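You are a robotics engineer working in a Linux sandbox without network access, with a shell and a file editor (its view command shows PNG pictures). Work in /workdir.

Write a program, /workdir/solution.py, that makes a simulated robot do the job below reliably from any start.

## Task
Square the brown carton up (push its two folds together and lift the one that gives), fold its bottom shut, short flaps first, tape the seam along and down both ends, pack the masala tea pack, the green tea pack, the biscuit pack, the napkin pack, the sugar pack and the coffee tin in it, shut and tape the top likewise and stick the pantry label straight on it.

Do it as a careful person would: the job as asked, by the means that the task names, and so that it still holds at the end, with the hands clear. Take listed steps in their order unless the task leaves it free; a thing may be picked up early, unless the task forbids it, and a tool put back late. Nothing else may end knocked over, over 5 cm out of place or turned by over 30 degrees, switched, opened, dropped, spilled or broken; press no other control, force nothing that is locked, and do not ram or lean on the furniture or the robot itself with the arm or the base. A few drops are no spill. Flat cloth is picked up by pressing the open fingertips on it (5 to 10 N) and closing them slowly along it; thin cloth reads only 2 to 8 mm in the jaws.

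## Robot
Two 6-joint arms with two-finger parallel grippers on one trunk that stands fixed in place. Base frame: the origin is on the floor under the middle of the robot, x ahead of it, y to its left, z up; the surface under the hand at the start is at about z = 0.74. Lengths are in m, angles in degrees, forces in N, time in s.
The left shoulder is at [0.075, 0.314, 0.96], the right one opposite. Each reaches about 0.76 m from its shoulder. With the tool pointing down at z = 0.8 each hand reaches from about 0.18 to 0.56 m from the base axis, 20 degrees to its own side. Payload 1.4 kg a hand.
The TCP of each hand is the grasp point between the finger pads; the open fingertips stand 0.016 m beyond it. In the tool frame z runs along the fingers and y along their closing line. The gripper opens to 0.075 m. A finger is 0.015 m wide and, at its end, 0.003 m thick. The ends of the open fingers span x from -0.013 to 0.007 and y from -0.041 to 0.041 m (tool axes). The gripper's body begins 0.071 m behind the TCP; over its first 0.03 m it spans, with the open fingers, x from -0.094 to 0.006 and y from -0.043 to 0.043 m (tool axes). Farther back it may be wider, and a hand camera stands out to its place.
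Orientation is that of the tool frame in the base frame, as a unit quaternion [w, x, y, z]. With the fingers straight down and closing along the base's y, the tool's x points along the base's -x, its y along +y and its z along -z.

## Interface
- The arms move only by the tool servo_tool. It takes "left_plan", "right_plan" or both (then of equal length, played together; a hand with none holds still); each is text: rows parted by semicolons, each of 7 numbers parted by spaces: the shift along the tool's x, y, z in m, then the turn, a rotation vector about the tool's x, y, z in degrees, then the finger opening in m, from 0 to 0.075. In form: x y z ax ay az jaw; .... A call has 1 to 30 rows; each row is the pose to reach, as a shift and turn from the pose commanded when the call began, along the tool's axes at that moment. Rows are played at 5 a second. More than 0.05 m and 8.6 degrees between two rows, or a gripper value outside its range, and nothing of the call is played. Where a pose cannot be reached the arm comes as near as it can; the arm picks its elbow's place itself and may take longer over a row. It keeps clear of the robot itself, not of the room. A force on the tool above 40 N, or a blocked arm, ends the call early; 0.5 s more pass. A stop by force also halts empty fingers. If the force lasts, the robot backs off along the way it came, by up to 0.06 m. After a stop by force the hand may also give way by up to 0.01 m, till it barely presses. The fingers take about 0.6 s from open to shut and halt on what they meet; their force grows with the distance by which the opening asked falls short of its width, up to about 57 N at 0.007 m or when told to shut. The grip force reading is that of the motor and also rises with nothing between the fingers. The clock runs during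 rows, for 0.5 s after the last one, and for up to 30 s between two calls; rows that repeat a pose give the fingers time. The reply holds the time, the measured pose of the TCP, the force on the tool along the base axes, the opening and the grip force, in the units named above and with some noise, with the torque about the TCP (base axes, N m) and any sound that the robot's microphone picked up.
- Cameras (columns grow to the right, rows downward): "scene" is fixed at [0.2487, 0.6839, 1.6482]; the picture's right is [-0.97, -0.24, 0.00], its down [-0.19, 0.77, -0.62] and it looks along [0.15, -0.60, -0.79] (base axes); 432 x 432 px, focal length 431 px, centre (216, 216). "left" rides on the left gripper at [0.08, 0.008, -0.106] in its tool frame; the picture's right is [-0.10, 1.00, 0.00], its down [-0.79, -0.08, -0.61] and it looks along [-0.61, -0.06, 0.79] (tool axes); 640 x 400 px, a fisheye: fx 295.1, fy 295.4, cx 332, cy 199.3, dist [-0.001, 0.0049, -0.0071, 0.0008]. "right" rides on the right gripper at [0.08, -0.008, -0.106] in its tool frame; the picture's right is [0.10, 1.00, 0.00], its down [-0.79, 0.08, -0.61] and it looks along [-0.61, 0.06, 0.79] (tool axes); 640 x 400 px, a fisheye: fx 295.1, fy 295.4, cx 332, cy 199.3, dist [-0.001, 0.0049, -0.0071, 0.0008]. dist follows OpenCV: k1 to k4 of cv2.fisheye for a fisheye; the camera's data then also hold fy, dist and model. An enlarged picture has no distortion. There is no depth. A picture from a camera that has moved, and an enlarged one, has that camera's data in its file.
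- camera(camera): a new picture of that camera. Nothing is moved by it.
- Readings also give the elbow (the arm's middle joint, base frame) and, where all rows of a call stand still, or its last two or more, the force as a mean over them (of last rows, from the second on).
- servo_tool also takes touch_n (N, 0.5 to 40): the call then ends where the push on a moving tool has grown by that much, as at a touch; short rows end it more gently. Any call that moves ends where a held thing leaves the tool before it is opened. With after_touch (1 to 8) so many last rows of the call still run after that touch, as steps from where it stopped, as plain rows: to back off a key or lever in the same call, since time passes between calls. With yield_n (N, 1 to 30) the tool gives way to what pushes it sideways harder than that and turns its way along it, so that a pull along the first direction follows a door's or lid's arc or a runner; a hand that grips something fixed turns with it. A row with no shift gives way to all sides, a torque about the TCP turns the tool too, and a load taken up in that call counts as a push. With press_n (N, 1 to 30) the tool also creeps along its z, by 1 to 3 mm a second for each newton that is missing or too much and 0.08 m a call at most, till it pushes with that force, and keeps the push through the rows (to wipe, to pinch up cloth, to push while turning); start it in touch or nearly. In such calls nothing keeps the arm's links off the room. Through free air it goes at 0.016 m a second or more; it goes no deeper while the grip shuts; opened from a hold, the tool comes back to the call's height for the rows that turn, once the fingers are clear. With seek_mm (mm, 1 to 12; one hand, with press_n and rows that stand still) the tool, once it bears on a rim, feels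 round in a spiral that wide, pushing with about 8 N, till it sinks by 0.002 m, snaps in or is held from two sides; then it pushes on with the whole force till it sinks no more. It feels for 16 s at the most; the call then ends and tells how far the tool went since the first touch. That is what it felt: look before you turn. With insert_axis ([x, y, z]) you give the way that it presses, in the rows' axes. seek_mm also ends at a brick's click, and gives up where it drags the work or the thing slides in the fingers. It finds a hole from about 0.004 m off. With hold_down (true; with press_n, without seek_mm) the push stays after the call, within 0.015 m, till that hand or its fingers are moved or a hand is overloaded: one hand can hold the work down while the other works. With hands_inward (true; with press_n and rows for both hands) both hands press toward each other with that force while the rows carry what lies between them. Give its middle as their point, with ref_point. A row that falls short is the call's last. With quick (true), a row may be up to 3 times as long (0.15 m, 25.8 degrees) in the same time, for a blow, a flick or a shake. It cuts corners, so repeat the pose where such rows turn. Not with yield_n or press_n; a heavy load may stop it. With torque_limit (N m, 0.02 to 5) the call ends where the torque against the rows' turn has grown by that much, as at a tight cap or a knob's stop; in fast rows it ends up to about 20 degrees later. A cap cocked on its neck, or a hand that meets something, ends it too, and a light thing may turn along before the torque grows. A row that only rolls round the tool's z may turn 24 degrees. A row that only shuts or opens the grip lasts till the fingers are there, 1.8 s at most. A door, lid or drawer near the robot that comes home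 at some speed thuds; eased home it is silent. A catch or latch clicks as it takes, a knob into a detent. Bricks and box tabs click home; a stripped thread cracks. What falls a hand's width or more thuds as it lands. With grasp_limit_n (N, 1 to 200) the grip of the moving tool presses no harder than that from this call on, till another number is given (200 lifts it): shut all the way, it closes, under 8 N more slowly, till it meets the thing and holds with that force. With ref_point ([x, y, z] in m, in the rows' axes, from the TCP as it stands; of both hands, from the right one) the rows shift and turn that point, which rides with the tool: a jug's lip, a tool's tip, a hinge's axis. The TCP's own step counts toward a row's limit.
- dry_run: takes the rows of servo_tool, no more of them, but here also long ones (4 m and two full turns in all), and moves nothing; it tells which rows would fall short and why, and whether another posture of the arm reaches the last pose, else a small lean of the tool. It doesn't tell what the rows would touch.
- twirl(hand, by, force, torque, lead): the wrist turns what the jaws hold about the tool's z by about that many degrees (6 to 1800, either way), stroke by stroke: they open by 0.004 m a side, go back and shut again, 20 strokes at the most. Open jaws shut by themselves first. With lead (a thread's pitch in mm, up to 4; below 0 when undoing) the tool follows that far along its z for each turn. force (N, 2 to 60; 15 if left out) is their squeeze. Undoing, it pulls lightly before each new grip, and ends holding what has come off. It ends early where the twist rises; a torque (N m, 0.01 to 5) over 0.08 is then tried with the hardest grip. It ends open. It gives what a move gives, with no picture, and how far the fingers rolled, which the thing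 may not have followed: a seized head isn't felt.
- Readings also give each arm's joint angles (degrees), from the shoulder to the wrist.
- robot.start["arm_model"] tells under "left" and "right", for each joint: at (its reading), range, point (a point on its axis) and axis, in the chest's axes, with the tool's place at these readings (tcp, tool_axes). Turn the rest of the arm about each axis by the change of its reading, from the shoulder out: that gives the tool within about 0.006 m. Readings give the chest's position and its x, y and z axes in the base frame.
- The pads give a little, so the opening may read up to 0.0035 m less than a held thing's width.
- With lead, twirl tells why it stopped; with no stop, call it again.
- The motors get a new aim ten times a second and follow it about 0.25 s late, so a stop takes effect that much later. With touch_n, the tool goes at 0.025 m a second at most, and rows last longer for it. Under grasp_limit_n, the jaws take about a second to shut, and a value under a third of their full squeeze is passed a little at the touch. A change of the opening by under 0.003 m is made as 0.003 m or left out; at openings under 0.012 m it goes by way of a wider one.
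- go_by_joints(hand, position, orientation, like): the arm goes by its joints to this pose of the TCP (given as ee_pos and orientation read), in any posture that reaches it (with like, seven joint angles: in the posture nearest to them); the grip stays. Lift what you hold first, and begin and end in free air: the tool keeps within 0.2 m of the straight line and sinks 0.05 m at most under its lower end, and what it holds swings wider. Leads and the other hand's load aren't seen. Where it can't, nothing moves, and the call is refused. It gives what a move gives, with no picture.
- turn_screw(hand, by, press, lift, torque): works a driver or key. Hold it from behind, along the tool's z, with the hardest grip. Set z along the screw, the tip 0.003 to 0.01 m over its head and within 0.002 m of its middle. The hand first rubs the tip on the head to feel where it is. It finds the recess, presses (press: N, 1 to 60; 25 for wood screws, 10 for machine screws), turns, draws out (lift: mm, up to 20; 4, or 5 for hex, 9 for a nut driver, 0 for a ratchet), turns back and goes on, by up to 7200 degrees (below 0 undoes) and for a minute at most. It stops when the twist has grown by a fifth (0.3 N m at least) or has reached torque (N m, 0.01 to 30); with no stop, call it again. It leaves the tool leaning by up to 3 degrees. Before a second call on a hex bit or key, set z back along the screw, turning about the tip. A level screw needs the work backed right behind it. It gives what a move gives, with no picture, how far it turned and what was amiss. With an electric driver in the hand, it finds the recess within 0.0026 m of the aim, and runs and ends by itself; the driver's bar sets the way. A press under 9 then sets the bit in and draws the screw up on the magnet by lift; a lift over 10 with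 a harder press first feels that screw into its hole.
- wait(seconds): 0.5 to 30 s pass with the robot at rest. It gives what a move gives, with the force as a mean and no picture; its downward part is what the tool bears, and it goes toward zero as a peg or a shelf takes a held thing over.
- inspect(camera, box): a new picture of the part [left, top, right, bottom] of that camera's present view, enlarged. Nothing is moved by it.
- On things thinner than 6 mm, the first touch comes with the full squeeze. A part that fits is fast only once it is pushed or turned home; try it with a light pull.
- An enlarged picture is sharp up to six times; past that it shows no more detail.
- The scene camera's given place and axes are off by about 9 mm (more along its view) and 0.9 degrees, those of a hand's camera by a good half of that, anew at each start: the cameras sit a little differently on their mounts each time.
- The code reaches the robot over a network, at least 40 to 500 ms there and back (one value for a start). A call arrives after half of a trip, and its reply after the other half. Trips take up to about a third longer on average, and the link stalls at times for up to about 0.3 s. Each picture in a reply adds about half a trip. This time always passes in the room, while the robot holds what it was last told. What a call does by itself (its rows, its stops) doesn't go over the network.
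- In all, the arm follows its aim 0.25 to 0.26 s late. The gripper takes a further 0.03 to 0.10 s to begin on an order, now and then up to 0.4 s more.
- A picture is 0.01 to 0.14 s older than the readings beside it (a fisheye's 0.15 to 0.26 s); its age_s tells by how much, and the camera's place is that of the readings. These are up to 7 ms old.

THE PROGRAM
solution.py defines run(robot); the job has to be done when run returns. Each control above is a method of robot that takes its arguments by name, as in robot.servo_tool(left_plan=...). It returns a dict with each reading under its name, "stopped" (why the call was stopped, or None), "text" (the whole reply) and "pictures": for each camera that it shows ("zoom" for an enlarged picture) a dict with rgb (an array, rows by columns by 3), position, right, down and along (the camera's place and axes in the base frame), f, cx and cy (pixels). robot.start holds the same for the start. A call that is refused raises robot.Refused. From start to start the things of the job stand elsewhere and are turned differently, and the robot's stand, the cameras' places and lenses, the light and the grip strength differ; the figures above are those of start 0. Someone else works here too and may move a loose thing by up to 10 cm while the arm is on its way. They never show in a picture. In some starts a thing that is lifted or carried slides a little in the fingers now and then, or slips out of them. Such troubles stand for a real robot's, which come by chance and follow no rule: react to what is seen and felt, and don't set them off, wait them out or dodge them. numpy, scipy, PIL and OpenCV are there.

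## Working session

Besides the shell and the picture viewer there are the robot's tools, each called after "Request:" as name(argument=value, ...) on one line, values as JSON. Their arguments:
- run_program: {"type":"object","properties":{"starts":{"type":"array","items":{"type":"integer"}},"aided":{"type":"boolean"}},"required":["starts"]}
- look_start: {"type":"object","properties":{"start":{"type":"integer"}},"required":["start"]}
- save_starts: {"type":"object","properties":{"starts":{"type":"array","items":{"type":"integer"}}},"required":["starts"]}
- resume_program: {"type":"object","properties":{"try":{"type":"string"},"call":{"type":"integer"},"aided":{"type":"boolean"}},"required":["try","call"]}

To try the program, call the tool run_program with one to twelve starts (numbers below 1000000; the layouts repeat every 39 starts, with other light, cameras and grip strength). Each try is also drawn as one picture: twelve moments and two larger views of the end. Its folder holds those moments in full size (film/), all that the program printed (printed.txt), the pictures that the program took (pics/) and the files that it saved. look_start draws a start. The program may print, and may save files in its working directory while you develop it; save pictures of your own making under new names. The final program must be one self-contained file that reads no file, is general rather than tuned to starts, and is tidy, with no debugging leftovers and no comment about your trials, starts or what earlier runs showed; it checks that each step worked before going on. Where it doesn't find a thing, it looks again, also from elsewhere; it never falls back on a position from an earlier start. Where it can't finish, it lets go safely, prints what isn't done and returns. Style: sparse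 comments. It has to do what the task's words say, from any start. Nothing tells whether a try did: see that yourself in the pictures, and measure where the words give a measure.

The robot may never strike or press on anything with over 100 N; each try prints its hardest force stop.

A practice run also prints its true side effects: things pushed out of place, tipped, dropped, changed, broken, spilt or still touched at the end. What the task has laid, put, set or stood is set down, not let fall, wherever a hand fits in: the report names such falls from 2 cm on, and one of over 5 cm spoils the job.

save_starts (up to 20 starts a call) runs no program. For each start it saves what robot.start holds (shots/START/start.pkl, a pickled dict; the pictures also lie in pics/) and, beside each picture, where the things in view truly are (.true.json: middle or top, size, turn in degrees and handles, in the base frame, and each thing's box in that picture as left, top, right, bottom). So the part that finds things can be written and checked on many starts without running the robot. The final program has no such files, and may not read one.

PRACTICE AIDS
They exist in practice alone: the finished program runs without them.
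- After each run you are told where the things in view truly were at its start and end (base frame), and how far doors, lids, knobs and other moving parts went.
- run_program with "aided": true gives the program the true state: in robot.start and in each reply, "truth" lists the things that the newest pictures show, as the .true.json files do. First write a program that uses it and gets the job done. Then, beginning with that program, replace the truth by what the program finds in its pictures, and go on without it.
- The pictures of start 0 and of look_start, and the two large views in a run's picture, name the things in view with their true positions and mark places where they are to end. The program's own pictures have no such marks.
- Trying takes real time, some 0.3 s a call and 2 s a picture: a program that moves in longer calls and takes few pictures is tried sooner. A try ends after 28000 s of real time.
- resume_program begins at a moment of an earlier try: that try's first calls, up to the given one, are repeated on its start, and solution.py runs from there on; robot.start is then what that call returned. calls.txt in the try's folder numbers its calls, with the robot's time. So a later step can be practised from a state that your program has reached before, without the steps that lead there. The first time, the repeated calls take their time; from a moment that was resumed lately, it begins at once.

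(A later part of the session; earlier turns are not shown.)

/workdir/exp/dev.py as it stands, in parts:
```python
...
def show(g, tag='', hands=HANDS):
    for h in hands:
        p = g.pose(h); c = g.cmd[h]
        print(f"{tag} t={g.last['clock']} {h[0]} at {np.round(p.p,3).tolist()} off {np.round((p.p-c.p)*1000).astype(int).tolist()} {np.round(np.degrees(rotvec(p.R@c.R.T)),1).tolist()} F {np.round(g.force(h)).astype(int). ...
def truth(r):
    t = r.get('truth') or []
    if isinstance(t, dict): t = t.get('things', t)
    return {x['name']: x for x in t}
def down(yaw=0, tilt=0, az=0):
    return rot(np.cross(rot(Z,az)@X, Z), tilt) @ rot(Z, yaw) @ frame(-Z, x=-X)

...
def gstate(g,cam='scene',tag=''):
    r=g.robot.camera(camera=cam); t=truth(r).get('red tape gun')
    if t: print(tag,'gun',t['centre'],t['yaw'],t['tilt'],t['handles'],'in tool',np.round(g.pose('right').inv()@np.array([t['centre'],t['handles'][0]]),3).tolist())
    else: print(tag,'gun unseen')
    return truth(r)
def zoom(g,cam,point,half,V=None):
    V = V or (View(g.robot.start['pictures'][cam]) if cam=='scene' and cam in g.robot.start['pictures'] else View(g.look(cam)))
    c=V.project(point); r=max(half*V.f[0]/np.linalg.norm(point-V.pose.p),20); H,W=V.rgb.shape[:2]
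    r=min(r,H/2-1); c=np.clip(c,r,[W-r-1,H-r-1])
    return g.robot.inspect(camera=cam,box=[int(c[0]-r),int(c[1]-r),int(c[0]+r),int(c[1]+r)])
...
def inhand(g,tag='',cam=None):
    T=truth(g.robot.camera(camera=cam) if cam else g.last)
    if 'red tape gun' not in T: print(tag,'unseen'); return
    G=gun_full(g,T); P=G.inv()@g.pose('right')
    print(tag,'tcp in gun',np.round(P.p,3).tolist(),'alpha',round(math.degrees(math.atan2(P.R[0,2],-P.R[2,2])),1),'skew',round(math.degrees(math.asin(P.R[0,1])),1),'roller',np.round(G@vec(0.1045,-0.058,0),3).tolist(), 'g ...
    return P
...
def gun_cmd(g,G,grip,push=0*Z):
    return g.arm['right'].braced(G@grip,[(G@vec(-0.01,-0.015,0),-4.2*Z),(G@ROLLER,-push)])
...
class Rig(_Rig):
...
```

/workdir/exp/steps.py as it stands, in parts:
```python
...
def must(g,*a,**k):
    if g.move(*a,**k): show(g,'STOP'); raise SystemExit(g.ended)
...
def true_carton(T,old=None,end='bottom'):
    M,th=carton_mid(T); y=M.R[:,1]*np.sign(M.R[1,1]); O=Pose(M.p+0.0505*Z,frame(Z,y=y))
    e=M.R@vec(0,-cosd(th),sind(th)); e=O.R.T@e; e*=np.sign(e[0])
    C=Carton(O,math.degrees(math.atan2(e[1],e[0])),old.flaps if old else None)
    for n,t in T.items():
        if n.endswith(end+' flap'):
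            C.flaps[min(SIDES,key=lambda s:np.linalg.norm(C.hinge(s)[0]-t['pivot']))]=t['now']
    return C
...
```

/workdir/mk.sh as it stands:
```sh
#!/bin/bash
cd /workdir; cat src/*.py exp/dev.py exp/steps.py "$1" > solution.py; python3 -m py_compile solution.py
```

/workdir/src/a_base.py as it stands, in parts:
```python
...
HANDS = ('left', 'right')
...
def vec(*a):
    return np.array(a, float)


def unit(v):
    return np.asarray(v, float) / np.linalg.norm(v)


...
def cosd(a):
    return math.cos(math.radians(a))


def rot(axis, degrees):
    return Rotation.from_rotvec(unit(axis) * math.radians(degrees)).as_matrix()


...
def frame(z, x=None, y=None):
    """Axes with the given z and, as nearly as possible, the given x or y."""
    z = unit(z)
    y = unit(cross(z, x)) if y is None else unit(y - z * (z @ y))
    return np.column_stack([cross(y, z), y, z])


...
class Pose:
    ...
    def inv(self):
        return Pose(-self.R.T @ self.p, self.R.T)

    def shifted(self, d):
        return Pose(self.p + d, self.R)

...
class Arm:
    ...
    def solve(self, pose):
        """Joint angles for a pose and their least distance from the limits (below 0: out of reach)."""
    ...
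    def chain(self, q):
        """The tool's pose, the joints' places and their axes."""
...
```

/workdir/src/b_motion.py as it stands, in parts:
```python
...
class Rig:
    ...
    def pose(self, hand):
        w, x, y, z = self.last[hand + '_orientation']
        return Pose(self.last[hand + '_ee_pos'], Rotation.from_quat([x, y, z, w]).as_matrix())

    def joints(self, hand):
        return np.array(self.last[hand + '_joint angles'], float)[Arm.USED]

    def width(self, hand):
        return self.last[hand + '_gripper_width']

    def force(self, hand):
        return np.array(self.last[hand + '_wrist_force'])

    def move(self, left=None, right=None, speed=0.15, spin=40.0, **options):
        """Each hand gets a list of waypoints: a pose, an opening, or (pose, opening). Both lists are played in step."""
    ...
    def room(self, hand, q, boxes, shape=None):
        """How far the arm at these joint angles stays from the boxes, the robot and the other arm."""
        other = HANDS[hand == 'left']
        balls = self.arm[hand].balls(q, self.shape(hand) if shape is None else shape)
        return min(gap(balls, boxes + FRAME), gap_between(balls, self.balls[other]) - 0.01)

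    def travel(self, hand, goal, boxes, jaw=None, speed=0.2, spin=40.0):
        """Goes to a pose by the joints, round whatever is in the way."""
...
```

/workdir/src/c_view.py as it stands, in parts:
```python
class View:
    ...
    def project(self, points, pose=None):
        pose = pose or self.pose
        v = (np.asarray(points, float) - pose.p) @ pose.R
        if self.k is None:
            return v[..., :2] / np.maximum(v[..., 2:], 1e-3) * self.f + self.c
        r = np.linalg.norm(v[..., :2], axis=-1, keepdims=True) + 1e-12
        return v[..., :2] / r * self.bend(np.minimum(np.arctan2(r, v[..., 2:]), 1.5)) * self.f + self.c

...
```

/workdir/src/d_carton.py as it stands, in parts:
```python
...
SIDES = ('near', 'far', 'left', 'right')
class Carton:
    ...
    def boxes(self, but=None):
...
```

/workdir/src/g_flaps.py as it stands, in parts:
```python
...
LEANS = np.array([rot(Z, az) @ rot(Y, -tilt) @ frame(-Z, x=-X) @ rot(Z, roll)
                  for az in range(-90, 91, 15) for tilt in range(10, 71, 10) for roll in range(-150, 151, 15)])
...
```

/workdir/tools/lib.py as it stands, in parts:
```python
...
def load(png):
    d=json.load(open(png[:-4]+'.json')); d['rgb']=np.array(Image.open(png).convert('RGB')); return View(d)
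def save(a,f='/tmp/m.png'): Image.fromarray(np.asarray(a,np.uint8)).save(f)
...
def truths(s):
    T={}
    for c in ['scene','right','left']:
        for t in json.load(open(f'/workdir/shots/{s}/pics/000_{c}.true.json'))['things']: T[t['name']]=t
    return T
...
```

```bash
cd /workdir
tail -1 runs/070_start26/calls.txt; python3 - <<'EOF'
import sys; sys.path.insert(0,'/workdir/tools')
from lib import *
import numpy as np
for s in range(39):
    T=truths(s)
    f=lambda n:(np.round(T[n]['centre'][:2],2).tolist(),round(T[n]['yaw'])) if n in T else None
    print(s,f('brown carton'),f('pantry label'),f('label feeder'),f('red tape gun'))
print(truths(26)['pantry label'],truths(0).get('label feeder'))
print(sorted({n for s in range(39) for n in truths(s)}))
EOF
cat > exp/e34.py <<'EOF'
def run(robot):
    g = Rig(robot); grip=g.mem['grip']; arm=g.arm['right']
    G=Pose([0.50,-0.56,0.769],rot(Z,40)); Q=G@grip
    qa,qb=(arm.solve(p)[0] for p in (g.cmd['right'],gun_cmd(g,G.shifted(0.12*Z),grip)))
    must(g,right=[arm.chain(qa+(qb-qa)*u)[0] for u in (0.25,0.5,0.75,1)],speed=0.08,spin=20); grip=inhand(g,'','right')
    must(g,right=[gun_cmd(g,G.shifted(0.02*Z),grip),G@grip],speed=0.04); inhand(g,'down')
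    must(g,right=[0.06,0.06,g.cmd['right'].shifted(0.1*Z)],speed=0.08); gstate(g,'right')
    T=truth(robot.camera(camera='scene')); C=true_carton(T); C.flaps=dict.fromkeys(SIDES,90)
    L=Pose([0.734,-0.294,0.815],rot(Z,-23))
    R=L.R@frame(vec(1,0,-0.15),y=Z)
    for k in (1,-1):
        R=L.R@frame(vec(1,0,-0.15),y=k*Z); print(k,arm.solve(Pose(L@vec(-0.1,0,0),R)))
    R=L.R@frame(vec(1,0,-0.15),y=Z)
    g.travel('right',Pose(L@vec(-0.11,0,0.0),R),C.boxes(),jaw=0.04); show(g,'',['right'])
    zoom(g,'right',L.p,0.09); zoom(g,'scene',L.p,0.09)
    print({k:v for k,v in truth(robot.camera(camera='scene')).items() if 'label' in k})
    must(g,right=g.cmd['right'])
EOF
./mk.sh exp/e34.py
```

```text
199 433.5 s servo_tool
0 ([0.36, -0.03], -75) ([0.68, -0.28], -96) None None
1 ([0.47, -0.02], -91) ([0.82, -0.24], -96) None None
2 ([0.33, -0.12], -90) ([0.58, -0.34], -90) None None
3 ([0.33, -0.02], -93) ([0.69, -0.23], -55) None None
4 ([0.42, -0.1], -70) ([0.8, -0.33], -98) None None
5 ([0.37, -0.04], -82) ([0.62, -0.25], -64) None None
6 ([0.44, 0.0], -90) ([0.68, -0.27], -101) None None
7 ([0.38, -0.1], -73) ([0.78, -0.25], -121) None None
8 ([0.42, -0.11], -82) ([0.76, -0.26], -76) None None
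9 ([0.27, -0.06], -86) ([0.53, -0.31], -85) None None
10 ([0.43, 0.03], -84) ([0.71, -0.19], -98) None None
11 ([0.44, -0.06], -98) ([0.7, -0.23], -87) None None
12 ([0.44, -0.03], -90) ([0.65, -0.27], -83) None None
13 ([0.46, -0.08], -84) ([0.77, -0.29], -87) None None
14 ([0.43, -0.15], -90) ([0.65, -0.34], -76) None None
15 ([0.36, 0.03], -81) ([0.63, -0.2], -90) None None
16 ([0.44, -0.1], -68) ([0.71, -0.3], -93) None None
17 None ([0.73, -0.34], -90) None None
18 ([0.34, -0.06], -81) ([0.57, -0.22], -118) None None
19 ([0.37, -0.12], -88) ([0.71, -0.3], -112) None None
20 ([0.52, -0.09], -94) ([0.77, -0.24], -93) None None
21 ([0.46, -0.21], -92) ([0.7, -0.41], -73) None None
22 None ([0.66, -0.22], -95) None None
23 ([0.48, -0.02], -90) ([0.73, -0.24], -90) None None
24 ([0.34, -0.02], -72) ([0.66, -0.25], -84) None None
25 ([0.43, -0.05], -92) ([0.77, -0.3], -93) None None
26 ([0.42, -0.09], -91) ([0.73, -0.29], -113) None ([0.51, -0.56], 0)
27 ([0.48, -0.15], -94) ([0.74, -0.31], -92) None None
28 ([0.46, -0.08], -99) ([0.68, -0.26], -124) None None
29 ([0.35, -0.1], -83) ([0.63, -0.34], -90) None None
30 ([0.44, -0.06], -91) ([0.72, -0.3], -94) None None
31 ([0.39, -0.09], -77) ([0.81, -0.29], -97) None None
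32 ([0.43, -0.13], -69) ([0.69, -0.44], -113) None None
33 ([0.36, -0.0], -96) ([0.63, -0.24], -90) None None
34 ([0.49, -0.15], -77) ([0.75, -0.34], -116) None None
35 ([0.35, -0.12], -80) ([0.72, -0.32], -119) None None
36 ([0.48, -0.02], -90) ([0.73, -0.24], -90) None None
37 ([0.34, -0.04], -77) ([0.76, -0.38], -80) None None
38 ([0.41, -0.08], -95) ([0.67, -0.32], -69) None None
{'name': 'pantry label', 'centre': [0.734, -0.294, 0.815], 'size': [0.076, 0.114, 0.0], 'yaw': -113.0, 'tilt': 0, 'foot_top_z': [0.814, 0.816], 'box': [71, 283, 102, 310]} None
['biscuit pack', 'brown carton', 'brown carton back bottom flap', 'brown carton back top flap', 'brown carton back wall', 'brown carton front bottom flap', 'brown carton front top flap', 'brown carton inside', 'brown carton left bottom flap', 'brown carton left top flap', 'brown carton left wall', 'brown carton right bottom flap', 'brown carton right wall', 'coffee tin', 'cover plate', 'fuse carrier', 'green tea pack', 'masala tea pack', 'napkin pack', 'pantry label', 'parts board', 'red tape gun', 'sugar pack']
```

Request:
resume_program(try="070_start26", call=199, aided=true)

```text
start 26: the program ran to its end; ended at 459 s after 14 calls; force stops 0; side effects: st carton right is still touched; picture: runs/071_start26/film.png
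truly, at the start (base frame, m): brown carton middle [0.424, -0.087, 0.742], turned -91.0 degrees; masala tea pack middle [0.293, 0.08, 0.76], turned 8.0 degrees; brown carton inside top [0.38, -0.086, 0.828], turned -91.0 degrees; green tea pack middle [0.352, 0.306, 0.76], turned 34.0 degrees; biscuit pack middle [0.395, 0.134, 0.755], turned -73.0 degrees; napkin pack middle [0.507, 0.179, 0.753], turned -116.0 degrees; sugar pack middle [0.606, -0.123, 0.757], turned -158.0 degrees; coffee tin middle [0.288, 0.172, 0.76], turned 135.0 degrees; pantry label middle [0.734, -0.294, 0.815], turned -113.0 degrees; brown carton right bottom flap middle [0.33, -0.295, 0.745], turned to -0.0 degrees (shut 90.0, open 0.0); brown carton back bottom flap middle [0.327, -0.255, 0.752], turned to 0.0 degrees (shut 90.0, open 0.0); fuse carrier middle [0.293, 0.7, 0.765], turned 180.0 degrees; parts board middle [0.293, 0.7, 0.757], turned -90.0 degrees; brown carton back wall middle [0.421, -0.257, 0.752], turned to 178.0 degrees (shut 90.0, open 0.0); red tape gun middle [0.51, -0.56, 0.769], turned 0.0 degrees; cover plate middle [0.453, 0.695, 0.753], turned -90.0 degrees
truly, at the end (base frame, m): brown carton middle [0.314, -0.088, 0.876], turned -61.0 degrees; masala tea pack middle [0.256, 0.11, 0.76], turned 14.0 degrees; brown carton inside top [0.39, -0.046, 0.921], turned -61.0 degrees; green tea pack middle [0.352, 0.306, 0.76], turned 34.0 degrees; napkin pack middle [0.507, 0.179, 0.753], turned -116.0 degrees; sugar pack middle [0.606, -0.123, 0.757], turned -158.0 degrees; coffee tin middle [0.288, 0.172, 0.76], turned 135.0 degrees; pantry label middle [0.734, -0.294, 0.815], turned -113.0 degrees; label feeder middle [0.758, -0.304, 0.777], turned -113.0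 degrees; brown carton right wall middle [0.452, -0.16, 0.876], turned to 87.7 degrees (shut 90.0, open 0.0); brown carton right top flap middle [0.452, -0.16, 0.787], turned to 0.3 degrees (shut 90.0, open 0.0); brown carton right bottom flap middle [0.433, -0.122, 0.923], turned to 90.1 degrees (shut 90.0, open 0.0); brown carton back wall middle [0.469, -0.01, 0.876], turned to 92.3 degrees (shut 90.0, open 0.0); brown carton back top flap middle [0.469, -0.011, 0.783], turned to 0.6 degrees (shut 90.0, open 0.0); brown carton back bottom flap middle [0.431, -0.031, 0.927], turned to 90.1 degrees (shut 90.0, open 0.0); brown carton front bottom flap middle [0.352, -0.067, 0.927], turned to 90.1 degrees (shut 90.0, open 0.0)
truly, parts that move: brown carton right bottom flap turns from 90 (shut) to 0 (open) degrees: -0 at the start, -0 to 90.2 on the way, 90.1 at the end; brown carton back bottom flap turns from 90 (shut) to 0 (open) degrees: 0 at the start, 0 to 90.3 on the way, 90.1 at the end; brown carton back wall turns from 90 (shut) to 0 (open) degrees: 178 at the start, 92.3 to 178 on the way, 92.3 at the end; brown carton left bottom flap turns from 90 (shut) to 0 (open) degrees: 93.4 at the start, 93.4 to 93.4 on the way, 93.4 at the end; brown carton left wall turns from 90 (shut) to 0 (open) degrees: 87.7 at the start, 87.7 to 87.7 on the way, 87.7 at the end; brown carton front bottom flap turns from 90 (shut) to 0 (open) degrees: 89.5 at the start, 89.5 to 90.1 on the way, 90.1 at the end; brown carton left top flap turns from 90 (shut) to 0 (open) degrees: -0.1 at the start, -0.1 to -0.1 on the way, -0.1 at the end; brown carton front top flap turns from 90 (shut) to 0 (open) degrees: 0.4 at the start, 0.3 to 0.4 on the way, 0.3 at the end
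RESUME MISMATCH 0.0022000000000000812
 tcp in gun [-0.093, -0.025, -0.004] alpha 29.4 skew 0.4 roller [0.622, -0.532, 0.875] gripF 53.0
down tcp in gun [-0.093, -0.025, -0.005] alpha 29.0 skew 0.5 roller [0.613, -0.538, 0.768] gripF 52.8
 gun [0.476, -0.594, 0.769] 40.0 0 [[0.416, -0.668, 0.769]] in tool [[0.01, -0.014, 0.101], [-0.072, 0.004, 0.057]]
1 (array([  9.46763795,  61.34732766, 110.42896617, -71.69504973,
       122.06519807,  95.39191951]), np.float64(16.304950271828773))
-1 (array([ 18.50988122,  66.3881102 ,  94.32809281, -59.38922447,
       130.95125996, -82.52063293]), np.float64(28.610775531767942))
 t=456.4 r at [0.634, -0.256, 0.812] off [1, -4, -3] [-0.4, -0.3, -0.2] F [0, -1, -1] w 0.0398 q [10, 62, 112, -74, 122, 95] 
{'pantry label': {'name': 'pantry label', 'centre': [0.734, -0.294, 0.815], 'size': [0.076, 0.114, 0.0], 'yaw': -113.0, 'tilt': 0, 'foot_top_z': [0.814, 0.816]}, 'label feeder': {'name': 'label feeder', 'centre': [0.758, -0.304, 0.777], 'size': [0.12, 0.118, 0.075], 'yaw': -113.0, 'tilt': 0, 'foot_top_z': [0.74, 0.815]}}
```

```bash
cd /workdir; python3 - <<'EOF'
import cv2,glob,numpy as np
f=sorted(glob.glob('/workdir/runs/071_start26/pics/*zoom.png'))[-2:]
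l=sorted(glob.glob('/workdir/runs/071_start26/pics/*right.png'))[-1]
cv2.imwrite('/tmp/m.png',np.hstack([cv2.resize(cv2.imread(x),(500,500)) for x in f]+[cv2.resize(cv2.imread(l),(800,500))]))
EOF
```

```text
(no output)
```

View /tmp/m.png

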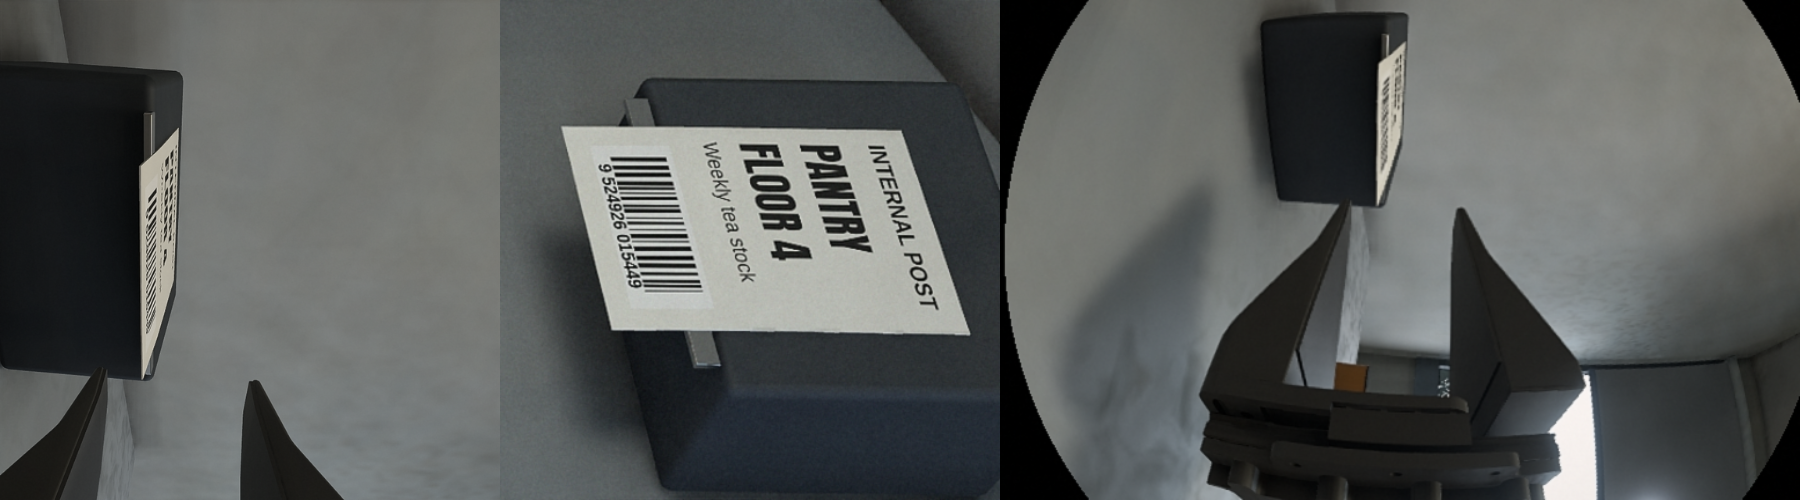

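```bash
cd /workdir; tail -1 runs/071_start26/calls.txt; cat > exp/e35.py <<'EOF'
def lstate(g,tag,cam=None):
    t=truth(g.robot.camera(camera=cam) if cam else g.last).get('pantry label')
    print(tag,t and (t['centre'],t['yaw'],t['tilt'],t['size'],np.round(g.pose('right').inv()@t['centre'],3).tolist()),np.round(g.force('right')),g.width('right'),[v for k,v in g.last.items() if 'sound' in k or 'heard' in k],g.ended)
def run(robot):
    g = Rig(robot)
    L=Pose([0.734,-0.294,0.815],rot(Z,-23))
    R=L.R@rot(Y,20)@frame(X,y=Z)
    at=lambda x,z: Pose(L@vec(x,0,z)-R@vec(-0.003,0,0.016),R)
    must(g,right=[(at(-0.08,0.004),0.025),at(-0.042,0.002),at(-0.042,0.002)],speed=0.04); lstate(g,'at','scene'); zoom(g,'right',L@vec(-0.05,0,0),0.05)
    must(g,right=[0.0,0.0,0.0]); lstate(g,'shut'); zoom(g,'right',L@vec(-0.05,0,0),0.05)
    g.move(right=[at(-0.07,0.012)],speed=0.03); lstate(g,'pull1'); zoom(g,'right',L@vec(-0.05,0,0),0.08)
    g.move(right=[at(-0.15,0.04)],speed=0.03); lstate(g,'pull2'); zoom(g,'right',L@vec(-0.1,0,0.03),0.08)
    g.move(right=[at(-0.15,0.13)],speed=0.06); lstate(g,'up'); zoom(g,'right',L@vec(-0.1,0,0.11),0.08); zoom(g,'scene',L@vec(-0.1,0,0.11),0.1)
    must(g,right=g.cmd['right'])
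EOF
./mk.sh exp/e35.py
```

```text
213 459.0 s servo_tool
```

Request:
resume_program(try="071_start26", call=213, aided=true)

```text
start 26: the program ran to its end; ended at 476 s after 19 calls; force stops 0; side effects: none; picture: runs/072_start26/film.png
truly, at the start (base frame, m): brown carton middle [0.424, -0.087, 0.742], turned -91.0 degrees; masala tea pack middle [0.293, 0.08, 0.76], turned 8.0 degrees; brown carton inside top [0.38, -0.086, 0.828], turned -91.0 degrees; green tea pack middle [0.352, 0.306, 0.76], turned 34.0 degrees; biscuit pack middle [0.395, 0.134, 0.755], turned -73.0 degrees; napkin pack middle [0.507, 0.179, 0.753], turned -116.0 degrees; sugar pack middle [0.606, -0.123, 0.757], turned -158.0 degrees; coffee tin middle [0.288, 0.172, 0.76], turned 135.0 degrees; pantry label middle [0.734, -0.294, 0.815], turned -113.0 degrees; brown carton right bottom flap middle [0.33, -0.295, 0.745], turned to -0.0 degrees (shut 90.0, open 0.0); brown carton back bottom flap middle [0.327, -0.255, 0.752], turned to 0.0 degrees (shut 90.0, open 0.0); fuse carrier middle [0.293, 0.7, 0.765], turned 180.0 degrees; parts board middle [0.293, 0.7, 0.757], turned -90.0 degrees; brown carton back wall middle [0.421, -0.257, 0.752], turned to 178.0 degrees (shut 90.0, open 0.0); red tape gun middle [0.51, -0.56, 0.769], turned 0.0 degrees; cover plate middle [0.453, 0.695, 0.753], turned -90.0 degrees
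truly, at the end (base frame, m): brown carton middle [0.286, -0.067, 0.876], turned -57.0 degrees; masala tea pack middle [0.255, 0.11, 0.76], turned 15.0 degrees; brown carton inside top [0.359, -0.021, 0.921], turned -57.0 degrees; green tea pack middle [0.352, 0.306, 0.76], turned 34.0 degrees; biscuit pack middle [0.338, 0.151, 0.755], turned -130.0 degrees; napkin pack middle [0.507, 0.179, 0.753], turned -116.0 degrees; sugar pack middle [0.606, -0.123, 0.757], turned -158.0 degrees; coffee tin middle [0.288, 0.172, 0.76], turned 135.0 degrees; pantry label middle [0.734, -0.294, 0.815], turned -113.0 degrees; brown carton right top flap middle [0.429, -0.13, 0.787], turned to 0.3 degrees (shut 90.0, open 0.0); label feeder middle [0.758, -0.304, 0.777], turned -113.0 degrees; brown carton back bottom flap middle [0.399, -0.003, 0.927], turned to 90.1 degrees (shut 90.0, open 0.0); brown carton back wall middle [0.435, 0.021, 0.876], turned to 92.3 degrees (shut 90.0, open 0.0); brown carton front bottom flap middle [0.322, -0.044, 0.927], turned to 90.1 degrees (shut 90.0, open 0.0); brown carton back top flap middle [0.435, 0.02, 0.783], turned to 0.6 degrees (shut 90.0, open 0.0); brown carton left wall middle [0.292, 0.084, 0.876], turned to 87.7 degrees (shut 90.0, open 0.0)
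truly, parts that move: brown carton right bottom flap turns from 90 (shut) to 0 (open) degrees: -0 at the start, -0 to 90.1 on the way, 90.1 at the end; brown carton back bottom flap turns from 90 (shut) to 0 (open) degrees: 0 at the start, 0 to 90.1 on the way, 90.1 at the end; brown carton back wall turns from 90 (shut) to 0 (open) degrees: 178 at the start, 92.3 to 178 on the way, 92.3 at the end; brown carton right wall turns from 90 (shut) to 0 (open) degrees: 87.7 at the start, 87.7 to 87.7 on the way, 87.7 at the end; brown carton right top flap turns from 90 (shut) to 0 (open) degrees: 0.3 at the start, 0.3 to 0.3 on the way, 0.3 at the end; brown carton left wall turns from 90 (shut) to 0 (open) degrees: 87.7 at the start, 87.7 to 87.7 on the way, 87.7 at the end; brown carton left top flap turns from 90 (shut) to 0 (open) degrees: -0.1 at the start, -0.1 to -0.1 on the way, -0.1 at the end; brown carton back top flap turns from 90 (shut) to 0 (open) degrees: 0.6 at the start, 0.6 to 0.6 on the way, 0.6 at the end
at ([0.734, -0.294, 0.815], -113.0, 0, [0.076, 0.114, 0.0], [0.001, 0.015, 0.054]) [-2. -0.  2.] 0.0252 [] None
shut ([0.734, -0.294, 0.815], -113.0, 0, [0.076, 0.114, 0.0], [-0.001, 0.017, 0.053]) [-1.  0.  1.] 0.0 [] None
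pull1 ([0.734, -0.294, 0.815], -113.0, 0, [0.076, 0.114, 0.0], [0.001, 0.023, 0.08]) [ 4. -0. -3.] 0.0 [] None
pull2 ([0.734, -0.294, 0.815], -113.0, 0, [0.076, 0.114, 0.0], [0.005, 0.022, 0.164]) [ 2. -1. -2.] 0.0 [] None
up ([0.734, -0.294, 0.815], -113.0, 0, [0.076, 0.114, 0.0], [0.004, -0.061, 0.196]) [-0. -0. -1.] 0.0 [] None
```

```bash
cd /workdir; cat > tools/zooms.py <<'EOF'
import cv2,glob,numpy as np,sys
d=sorted(glob.glob('/workdir/runs/*'))[-1]; n=int(sys.argv[1]); s=int(sys.argv[2]) if len(sys.argv)>2 else 350
f=sorted(glob.glob(d+'/pics/*zoom.png'),key=lambda p:int(p.split('/')[-1].split('_')[0]))[-n:]
cv2.imwrite('/tmp/m.png',np.hstack([cv2.resize(cv2.imread(x),(s,s),interpolation=cv2.INTER_AREA) for x in f]))
EOF
python3 tools/zooms.py 6 320
```

```text
(no output)
```

View /tmp/m.png

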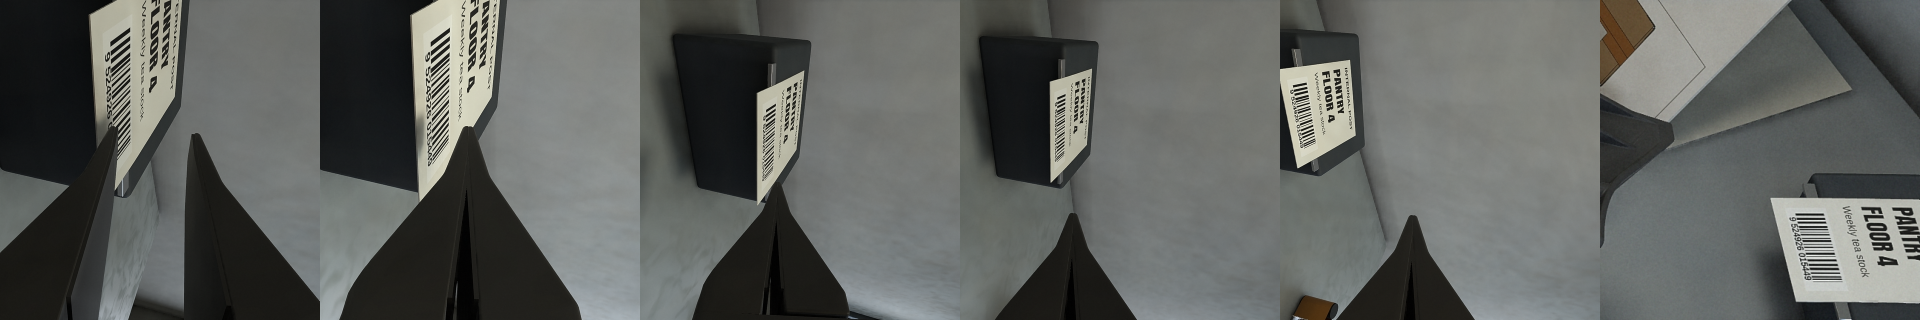

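```bash
cd /workdir; sed -n 1,40p tools/lib.py; ls runs/072_start26/pics | tail -24 | grep png; cat $(ls runs/072_start26/pics/*zoom.json | tail -2 | head -1)
```

```text
import glob,json,sys,pickle,os
from PIL import Image
src=''.join(open(f).read() for f in sorted(glob.glob('/workdir/src/*.py')))+open('/workdir/exp/dev.py').read()
exec(compile(src,'lib','exec'))
def load(png):
    d=json.load(open(png[:-4]+'.json')); d['rgb']=np.array(Image.open(png).convert('RGB')); return View(d)
def save(a,f='/tmp/m.png'): Image.fromarray(np.asarray(a,np.uint8)).save(f)
def lastrun(): return sorted(glob.glob('/workdir/runs/*'))[-1]
def truths(s):
    T={}
    for c in ['scene','right','left']:
        for t in json.load(open(f'/workdir/shots/{s}/pics/000_{c}.true.json'))['things']: T[t['name']]=t
    return T
def start(s): return pickle.load(open(f'/workdir/shots/{s}/start.pkl','rb'))
S0=start(0)
ARM={h:Arm(S0['arm_model'][h],np.array(S0['chest position'])) for h in HANDS}
ITEMS=['masala tea pack','green tea pack','biscuit pack','napkin pack','sugar pack','coffee tin']
def carton0(s):
    T=truths(s)
    if 'brown carton' in T: c=T['brown carton']; return Pose([*c['centre'][:2],TABLE],rot(Z,c['yaw']+90))
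    for n,off in (('left wall',(0,.04)),('back wall',(0,-.17))):
        t=T.get('brown carton '+n)
        if t:
            R=rot(Z,math.degrees(math.atan2(-t['axis'][1],-t['axis'][0]))); return Pose(vec(*t['centre'][:2],TABLE)-R@vec(*off,0),R)
271_right.png
272_zoom.png
274_right.png
275_zoom.png
277_right.png
278_zoom.png
280_right.png
281_zoom.png
283_right.png
284_zoom.png
285_scene.png
286_zoom.png
{"position": [0.5208, -0.1182, 0.9671], "right": [0.353, -0.035, 0.935], "down": [-0.8147, -0.5029, 0.2888], "along": [0.4601, -0.8637, -0.206], "f": 591.2, "cx": 282.7, "cy": 505.4, "age_s": 0.214}
```

```bash
cd /workdir; cat > /tmp/t.py <<'EOF'
import sys; sys.path.insert(0,'/workdir/tools')
from lib import *
L=Pose([0.734,-0.294,0.815],rot(Z,-23)); Q=L@np.array([(-.057,-.038,0),(-.057,.038,0),(.057,.038,0),(.057,-.038,0)])
ims=[]
for n in ('272_zoom','278_zoom','281_zoom','286_zoom'):
    V=load(f'/workdir/runs/072_start26/pics/{n}.png'); im=V.rgb.copy()
    cv2.polylines(im,[np.int32(V.project(Q))],True,(255,0,0),2); ims.append(cv2.resize(im,(400,400)))
    print(V.rgb.shape,V.f,V.c)
save(np.hstack(ims))
EOF
python3 /tmp/t.py
```

```text
(640, 640, 3) [794.1 794.1] [333.  359.9]
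(640, 640, 3) [491.1 491.1] [289.  425.9]
(640, 640, 3) [569.1 569.1] [242.6 498.2]
(432, 432, 3) [1935.6 1935.6] [-493.7  -20.6]
```

View /tmp/m.png

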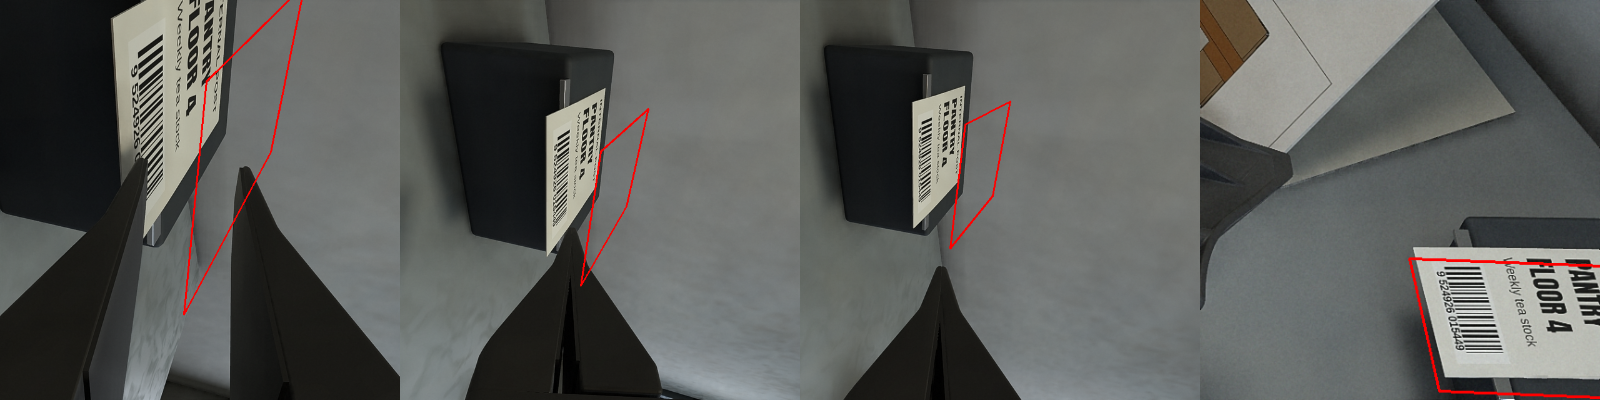

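```bash
cd /workdir
cat > exp/e36.py <<'EOF'
def run(robot):
    g = Rig(robot); rng=np.random.default_rng(1); out=[]
    boxes=[(Pose([0.5,0,0.75]),vec(0.4,0.7,0.05)),(Pose([0.85,0,0.9]),vec(0.25,0.7,0.3))]
    CAM=Pose([0.08,0,-0.106],frame(vec(-0.61,0,0.79),x=Y))
    def snap(h):
        r=robot.camera(camera=h); p=r['pictures'][h]
        out.append((h,{k:v for k,v in r.items() if k not in('pictures',)},p,(g.cmd[h].p,g.cmd[h].R)))
    for h in HANDS:
        o=HANDS[h=='left']; s=1 if h=='left' else -1
        g.travel(o,Pose([0.22,-s*0.52,0.98],rot(Z,-s*40)@down()),boxes[:1],jaw=0.04)
        snap('scene') if 0 else None
        Q=[]
        while len(Q)<26:
            R=LEANS[rng.integers(len(LEANS))]; P=Pose([rng.uniform(.25,.56),s*rng.uniform(-.15,.3),rng.uniform(.84,1.02)],R)
            q,m=g.arm[h].solve(P); c=P@CAM
            if m<8 or g.room(h,q,boxes)<0.025: continue
            aim=unit(vec(0.55,0.05,0.8)-c.p)
            if aim@c.R[:,2]<cosd(35): continue
            Q.append((q,P))
        q=g.joints(h)
        while Q:
            k=min(range(len(Q)),key=lambda i:np.abs(Q[i][0]-q).max()); q,P=Q.pop(k)
            try: g.travel(h,P,boxes,jaw=0.04,speed=0.24)
            except Failed: continue
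            snap(h)
    r=robot.camera(camera='scene'); out.append(('scene',{k:v for k,v in r.items() if k!='pictures'},r['pictures']['scene'],None))
    pickle.dump((robot.start,out),open('cal.pkl','wb'))
EOF
./mk.sh exp/e36.py
```

```text
(no output)
```

Request:
run_program(starts=[26,3], aided=true)

```text
start 26: the program ran to its end; ended at 157 s after 109 calls; force stops 0; side effects: none; picture: runs/073_start26/film.png
truly, at the start (base frame, m): brown carton middle [0.424, -0.087, 0.742], turned -91.0 degrees; masala tea pack middle [0.293, 0.08, 0.76], turned 8.0 degrees; brown carton inside top [0.38, -0.086, 0.828], turned -91.0 degrees; green tea pack middle [0.352, 0.306, 0.76], turned 34.0 degrees; biscuit pack middle [0.395, 0.134, 0.755], turned -73.0 degrees; napkin pack middle [0.507, 0.179, 0.753], turned -116.0 degrees; sugar pack middle [0.606, -0.123, 0.757], turned -158.0 degrees; coffee tin middle [0.288, 0.172, 0.76], turned 135.0 degrees; pantry label middle [0.734, -0.294, 0.815], turned -113.0 degrees; brown carton right bottom flap middle [0.33, -0.295, 0.745], turned to -0.0 degrees (shut 90.0, open 0.0); brown carton back bottom flap middle [0.327, -0.255, 0.752], turned to 0.0 degrees (shut 90.0, open 0.0); fuse carrier middle [0.293, 0.7, 0.765], turned 180.0 degrees; parts board middle [0.293, 0.7, 0.757], turned -90.0 degrees; brown carton back wall middle [0.421, -0.257, 0.752], turned to 178.0 degrees (shut 90.0, open 0.0); red tape gun middle [0.51, -0.56, 0.769], turned 0.0 degrees; cover plate middle [0.453, 0.695, 0.753], turned -90.0 degrees
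truly, at the end (base frame, m): brown carton middle [0.424, -0.087, 0.742], turned -91.0 degrees; masala tea pack middle [0.293, 0.08, 0.76], turned 8.0 degrees; brown carton inside top [0.38, -0.086, 0.828], turned -91.0 degrees; green tea pack middle [0.352, 0.306, 0.76], turned 34.0 degrees; biscuit pack middle [0.395, 0.134, 0.755], turned -73.0 degrees; napkin pack middle [0.507, 0.179, 0.753], turned -116.0 degrees; sugar pack middle [0.606, -0.123, 0.757], turned -158.0 degrees; coffee tin middle [0.288, 0.172, 0.76], turned 135.0 degrees; pantry label middle [0.734, -0.294, 0.815], turned -113.0 degrees; brown carton left wall middle [0.425, -0.047, 0.749], turned to 2.0 degrees (shut 90.0, open 0.0); brown carton left top flap middle [0.515, -0.048, 0.749], turned to 0.0 degrees (shut 90.0, open 0.0); brown carton left bottom flap middle [0.335, -0.045, 0.749], turned to 0.0 degrees (shut 90.0, open 0.0); brown carton front top flap middle [0.518, -0.088, 0.742], turned to 0.0 degrees (shut 90.0, open 0.0); brown carton front bottom flap middle [0.33, -0.085, 0.742], turned to 0.0 degrees (shut 90.0, open 0.0); parts board middle [0.293, 0.7, 0.757], turned -90.0 degrees; leaflet middle [0.765, 0.065, 0.873], turned -92.0 degrees
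truly, parts that move: brown carton right bottom flap turns from 90 (shut) to 0 (open) degrees: -0 at the start, -0 to -0 on the way, -0 at the end; brown carton back bottom flap turns from 90 (shut) to 0 (open) degrees: 0 at the start, 0 to 0 on the way, 0 at the end; brown carton back wall turns from 90 (shut) to 0 (open) degrees: 178 at the start, 178 to 178 on the way, 178 at the end; brown carton left wall turns from 90 (shut) to 0 (open) degrees: 2 at the start, 2 to 2 on the way, 2 at the end; brown carton left top flap turns from 90 (shut) to 0 (open) degrees: 0 at the start, 0 to 0 on the way, 0 at the end; brown carton left bottom flap turns from 90 (shut) to 0 (open) degrees: 0 at the start, 0 to 0 on the way, 0 at the end; brown carton front top flap turns from 90 (shut) to 0 (open) degrees: 0 at the start, 0 to 0 on the way, 0 at the end; brown carton front bottom flap turns from 90 (shut) to 0 (open) degrees: 0 at the start, 0 to 0 on the way, 0 at the end

start 3: the program ran to its end; ended at 174 s after 107 calls; force stops 0; side effects: none; picture: runs/073_start3/film.png
truly, at the start (base frame, m): brown carton middle [0.328, -0.017, 0.742], turned -93.0 degrees; masala tea pack middle [0.52, 0.28, 0.76], turned -1.0 degrees; brown carton inside top [0.284, -0.015, 0.828], turned -93.0 degrees; green tea pack middle [0.282, 0.382, 0.76], turned -158.0 degrees; biscuit pack middle [0.581, -0.032, 0.755], turned -87.0 degrees; napkin pack middle [0.407, 0.249, 0.753], turned 154.0 degrees; sugar pack middle [0.286, 0.231, 0.757], turned 143.0 degrees; coffee tin middle [0.544, 0.103, 0.76], turned 125.0 degrees; pantry label middle [0.687, -0.228, 0.815], turned -55.0 degrees; brown carton front bottom flap middle [0.235, -0.013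, 0.742], turned to 0.0 degrees (shut 90.0, open 0.0); brown carton left bottom flap middle [0.24, 0.027, 0.749], turned to 0.0 degrees (shut 90.0, open 0.0); brown carton left wall middle [0.33, 0.023, 0.749], turned to 2.0 degrees (shut 90.0, open 0.0); brown carton back bottom flap middle [0.227, -0.183, 0.752], turned to 0.0 degrees (shut 90.0, open 0.0); brown carton back wall middle [0.321, -0.187, 0.752], turned to 178.0 degrees (shut 90.0, open 0.0); brown carton left top flap middle [0.42, 0.019, 0.749], turned to 0.0 degrees (shut 90.0, open 0.0); brown carton front top flap middle [0.422, -0.021, 0.742], turned to 0.0 degrees (shut 90.0, open 0.0)
truly, at the end (base frame, m): brown carton middle [0.328, -0.017, 0.742], turned -93.0 degrees; masala tea pack middle [0.52, 0.28, 0.76], turned -1.0 degrees; brown carton inside top [0.284, -0.015, 0.828], turned -93.0 degrees; green tea pack middle [0.282, 0.382, 0.76], turned -158.0 degrees; biscuit pack middle [0.581, -0.032, 0.755], turned -87.0 degrees; napkin pack middle [0.407, 0.249, 0.753], turned 154.0 degrees; sugar pack middle [0.286, 0.231, 0.757], turned 143.0 degrees; coffee tin middle [0.544, 0.103, 0.76], turned 125.0 degrees; pantry label middle [0.687, -0.228, 0.815], turned -55.0 degrees; brown carton left top flap middle [0.42, 0.019, 0.749], turned to 0.0 degrees (shut 90.0, open 0.0); brown carton front top flap middle [0.422, -0.021, 0.742], turned to 0.0 degrees (shut 90.0, open 0.0); brown carton left wall middle [0.33, 0.023, 0.749], turned to 2.0 degrees (shut 90.0, open 0.0); brown carton left bottom flap middle [0.24, 0.027, 0.749], turned to 0.0 degrees (shut 90.0, open 0.0); leaflet middle [0.766, 0.105, 0.873], turned -88.0 degrees; brown carton front bottom flap middle [0.235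, -0.013, 0.742], turned to 0.0 degrees (shut 90.0, open 0.0); brown carton back top flap middle [0.414, -0.191, 0.752], turned to 0.0 degrees (shut 90.0, open 0.0)
truly, parts that move: brown carton front bottom flap turns from 90 (shut) to 0 (open) degrees: 0 at the start, 0 to 0 on the way, 0 at the end; brown carton left bottom flap turns from 90 (shut) to 0 (open) degrees: 0 at the start, 0 to 0 on the way, 0 at the end; brown carton left wall turns from 90 (shut) to 0 (open) degrees: 2 at the start, 2 to 2 on the way, 2 at the end; brown carton back bottom flap turns from 90 (shut) to 0 (open) degrees: 0 at the start, 0 to 0 on the way, 0 at the end; brown carton back wall turns from 90 (shut) to 0 (open) degrees: 178 at the start, 178 to 178 on the way, 178 at the end; brown carton left top flap turns from 90 (shut) to 0 (open) degrees: 0 at the start, 0 to 0 on the way, 0 at the end; brown carton front top flap turns from 90 (shut) to 0 (open) degrees: 0 at the start, 0 to 0 on the way, 0 at the end; brown carton right bottom flap turns from 90 (shut) to 0 (open) degrees: -0 at the start, -0 to -0 on the way, -0 at the end
```

```bash
cd /workdir; python3 - <<'EOF'
import pickle,numpy as np,cv2
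s,out=pickle.load(open('runs/073_start3/cal.pkl','rb'))
ims=[cv2.resize(o[2]['rgb'],(320,200),interpolation=cv2.INTER_AREA) for o in out[:-1][::3]][:16]
cv2.imwrite('/tmp/m.png',np.vstack([np.hstack(ims[i:i+4]) for i in range(0,16,4)])[...,::-1])
print(len(out)); print([t for o in out for t in (o[1]['truth'] if isinstance(o[1]['truth'],list) else o[1]['truth']['things']) if t['name']=='leaflet'][:1])
EOF
```

```text
53
[{'name': 'leaflet', 'centre': [0.766, 0.105, 0.873], 'size': [0.42, 0.193, 0.265], 'yaw': -88.0, 'tilt': 0, 'foot_top_z': [0.74, 1.005]}]
```

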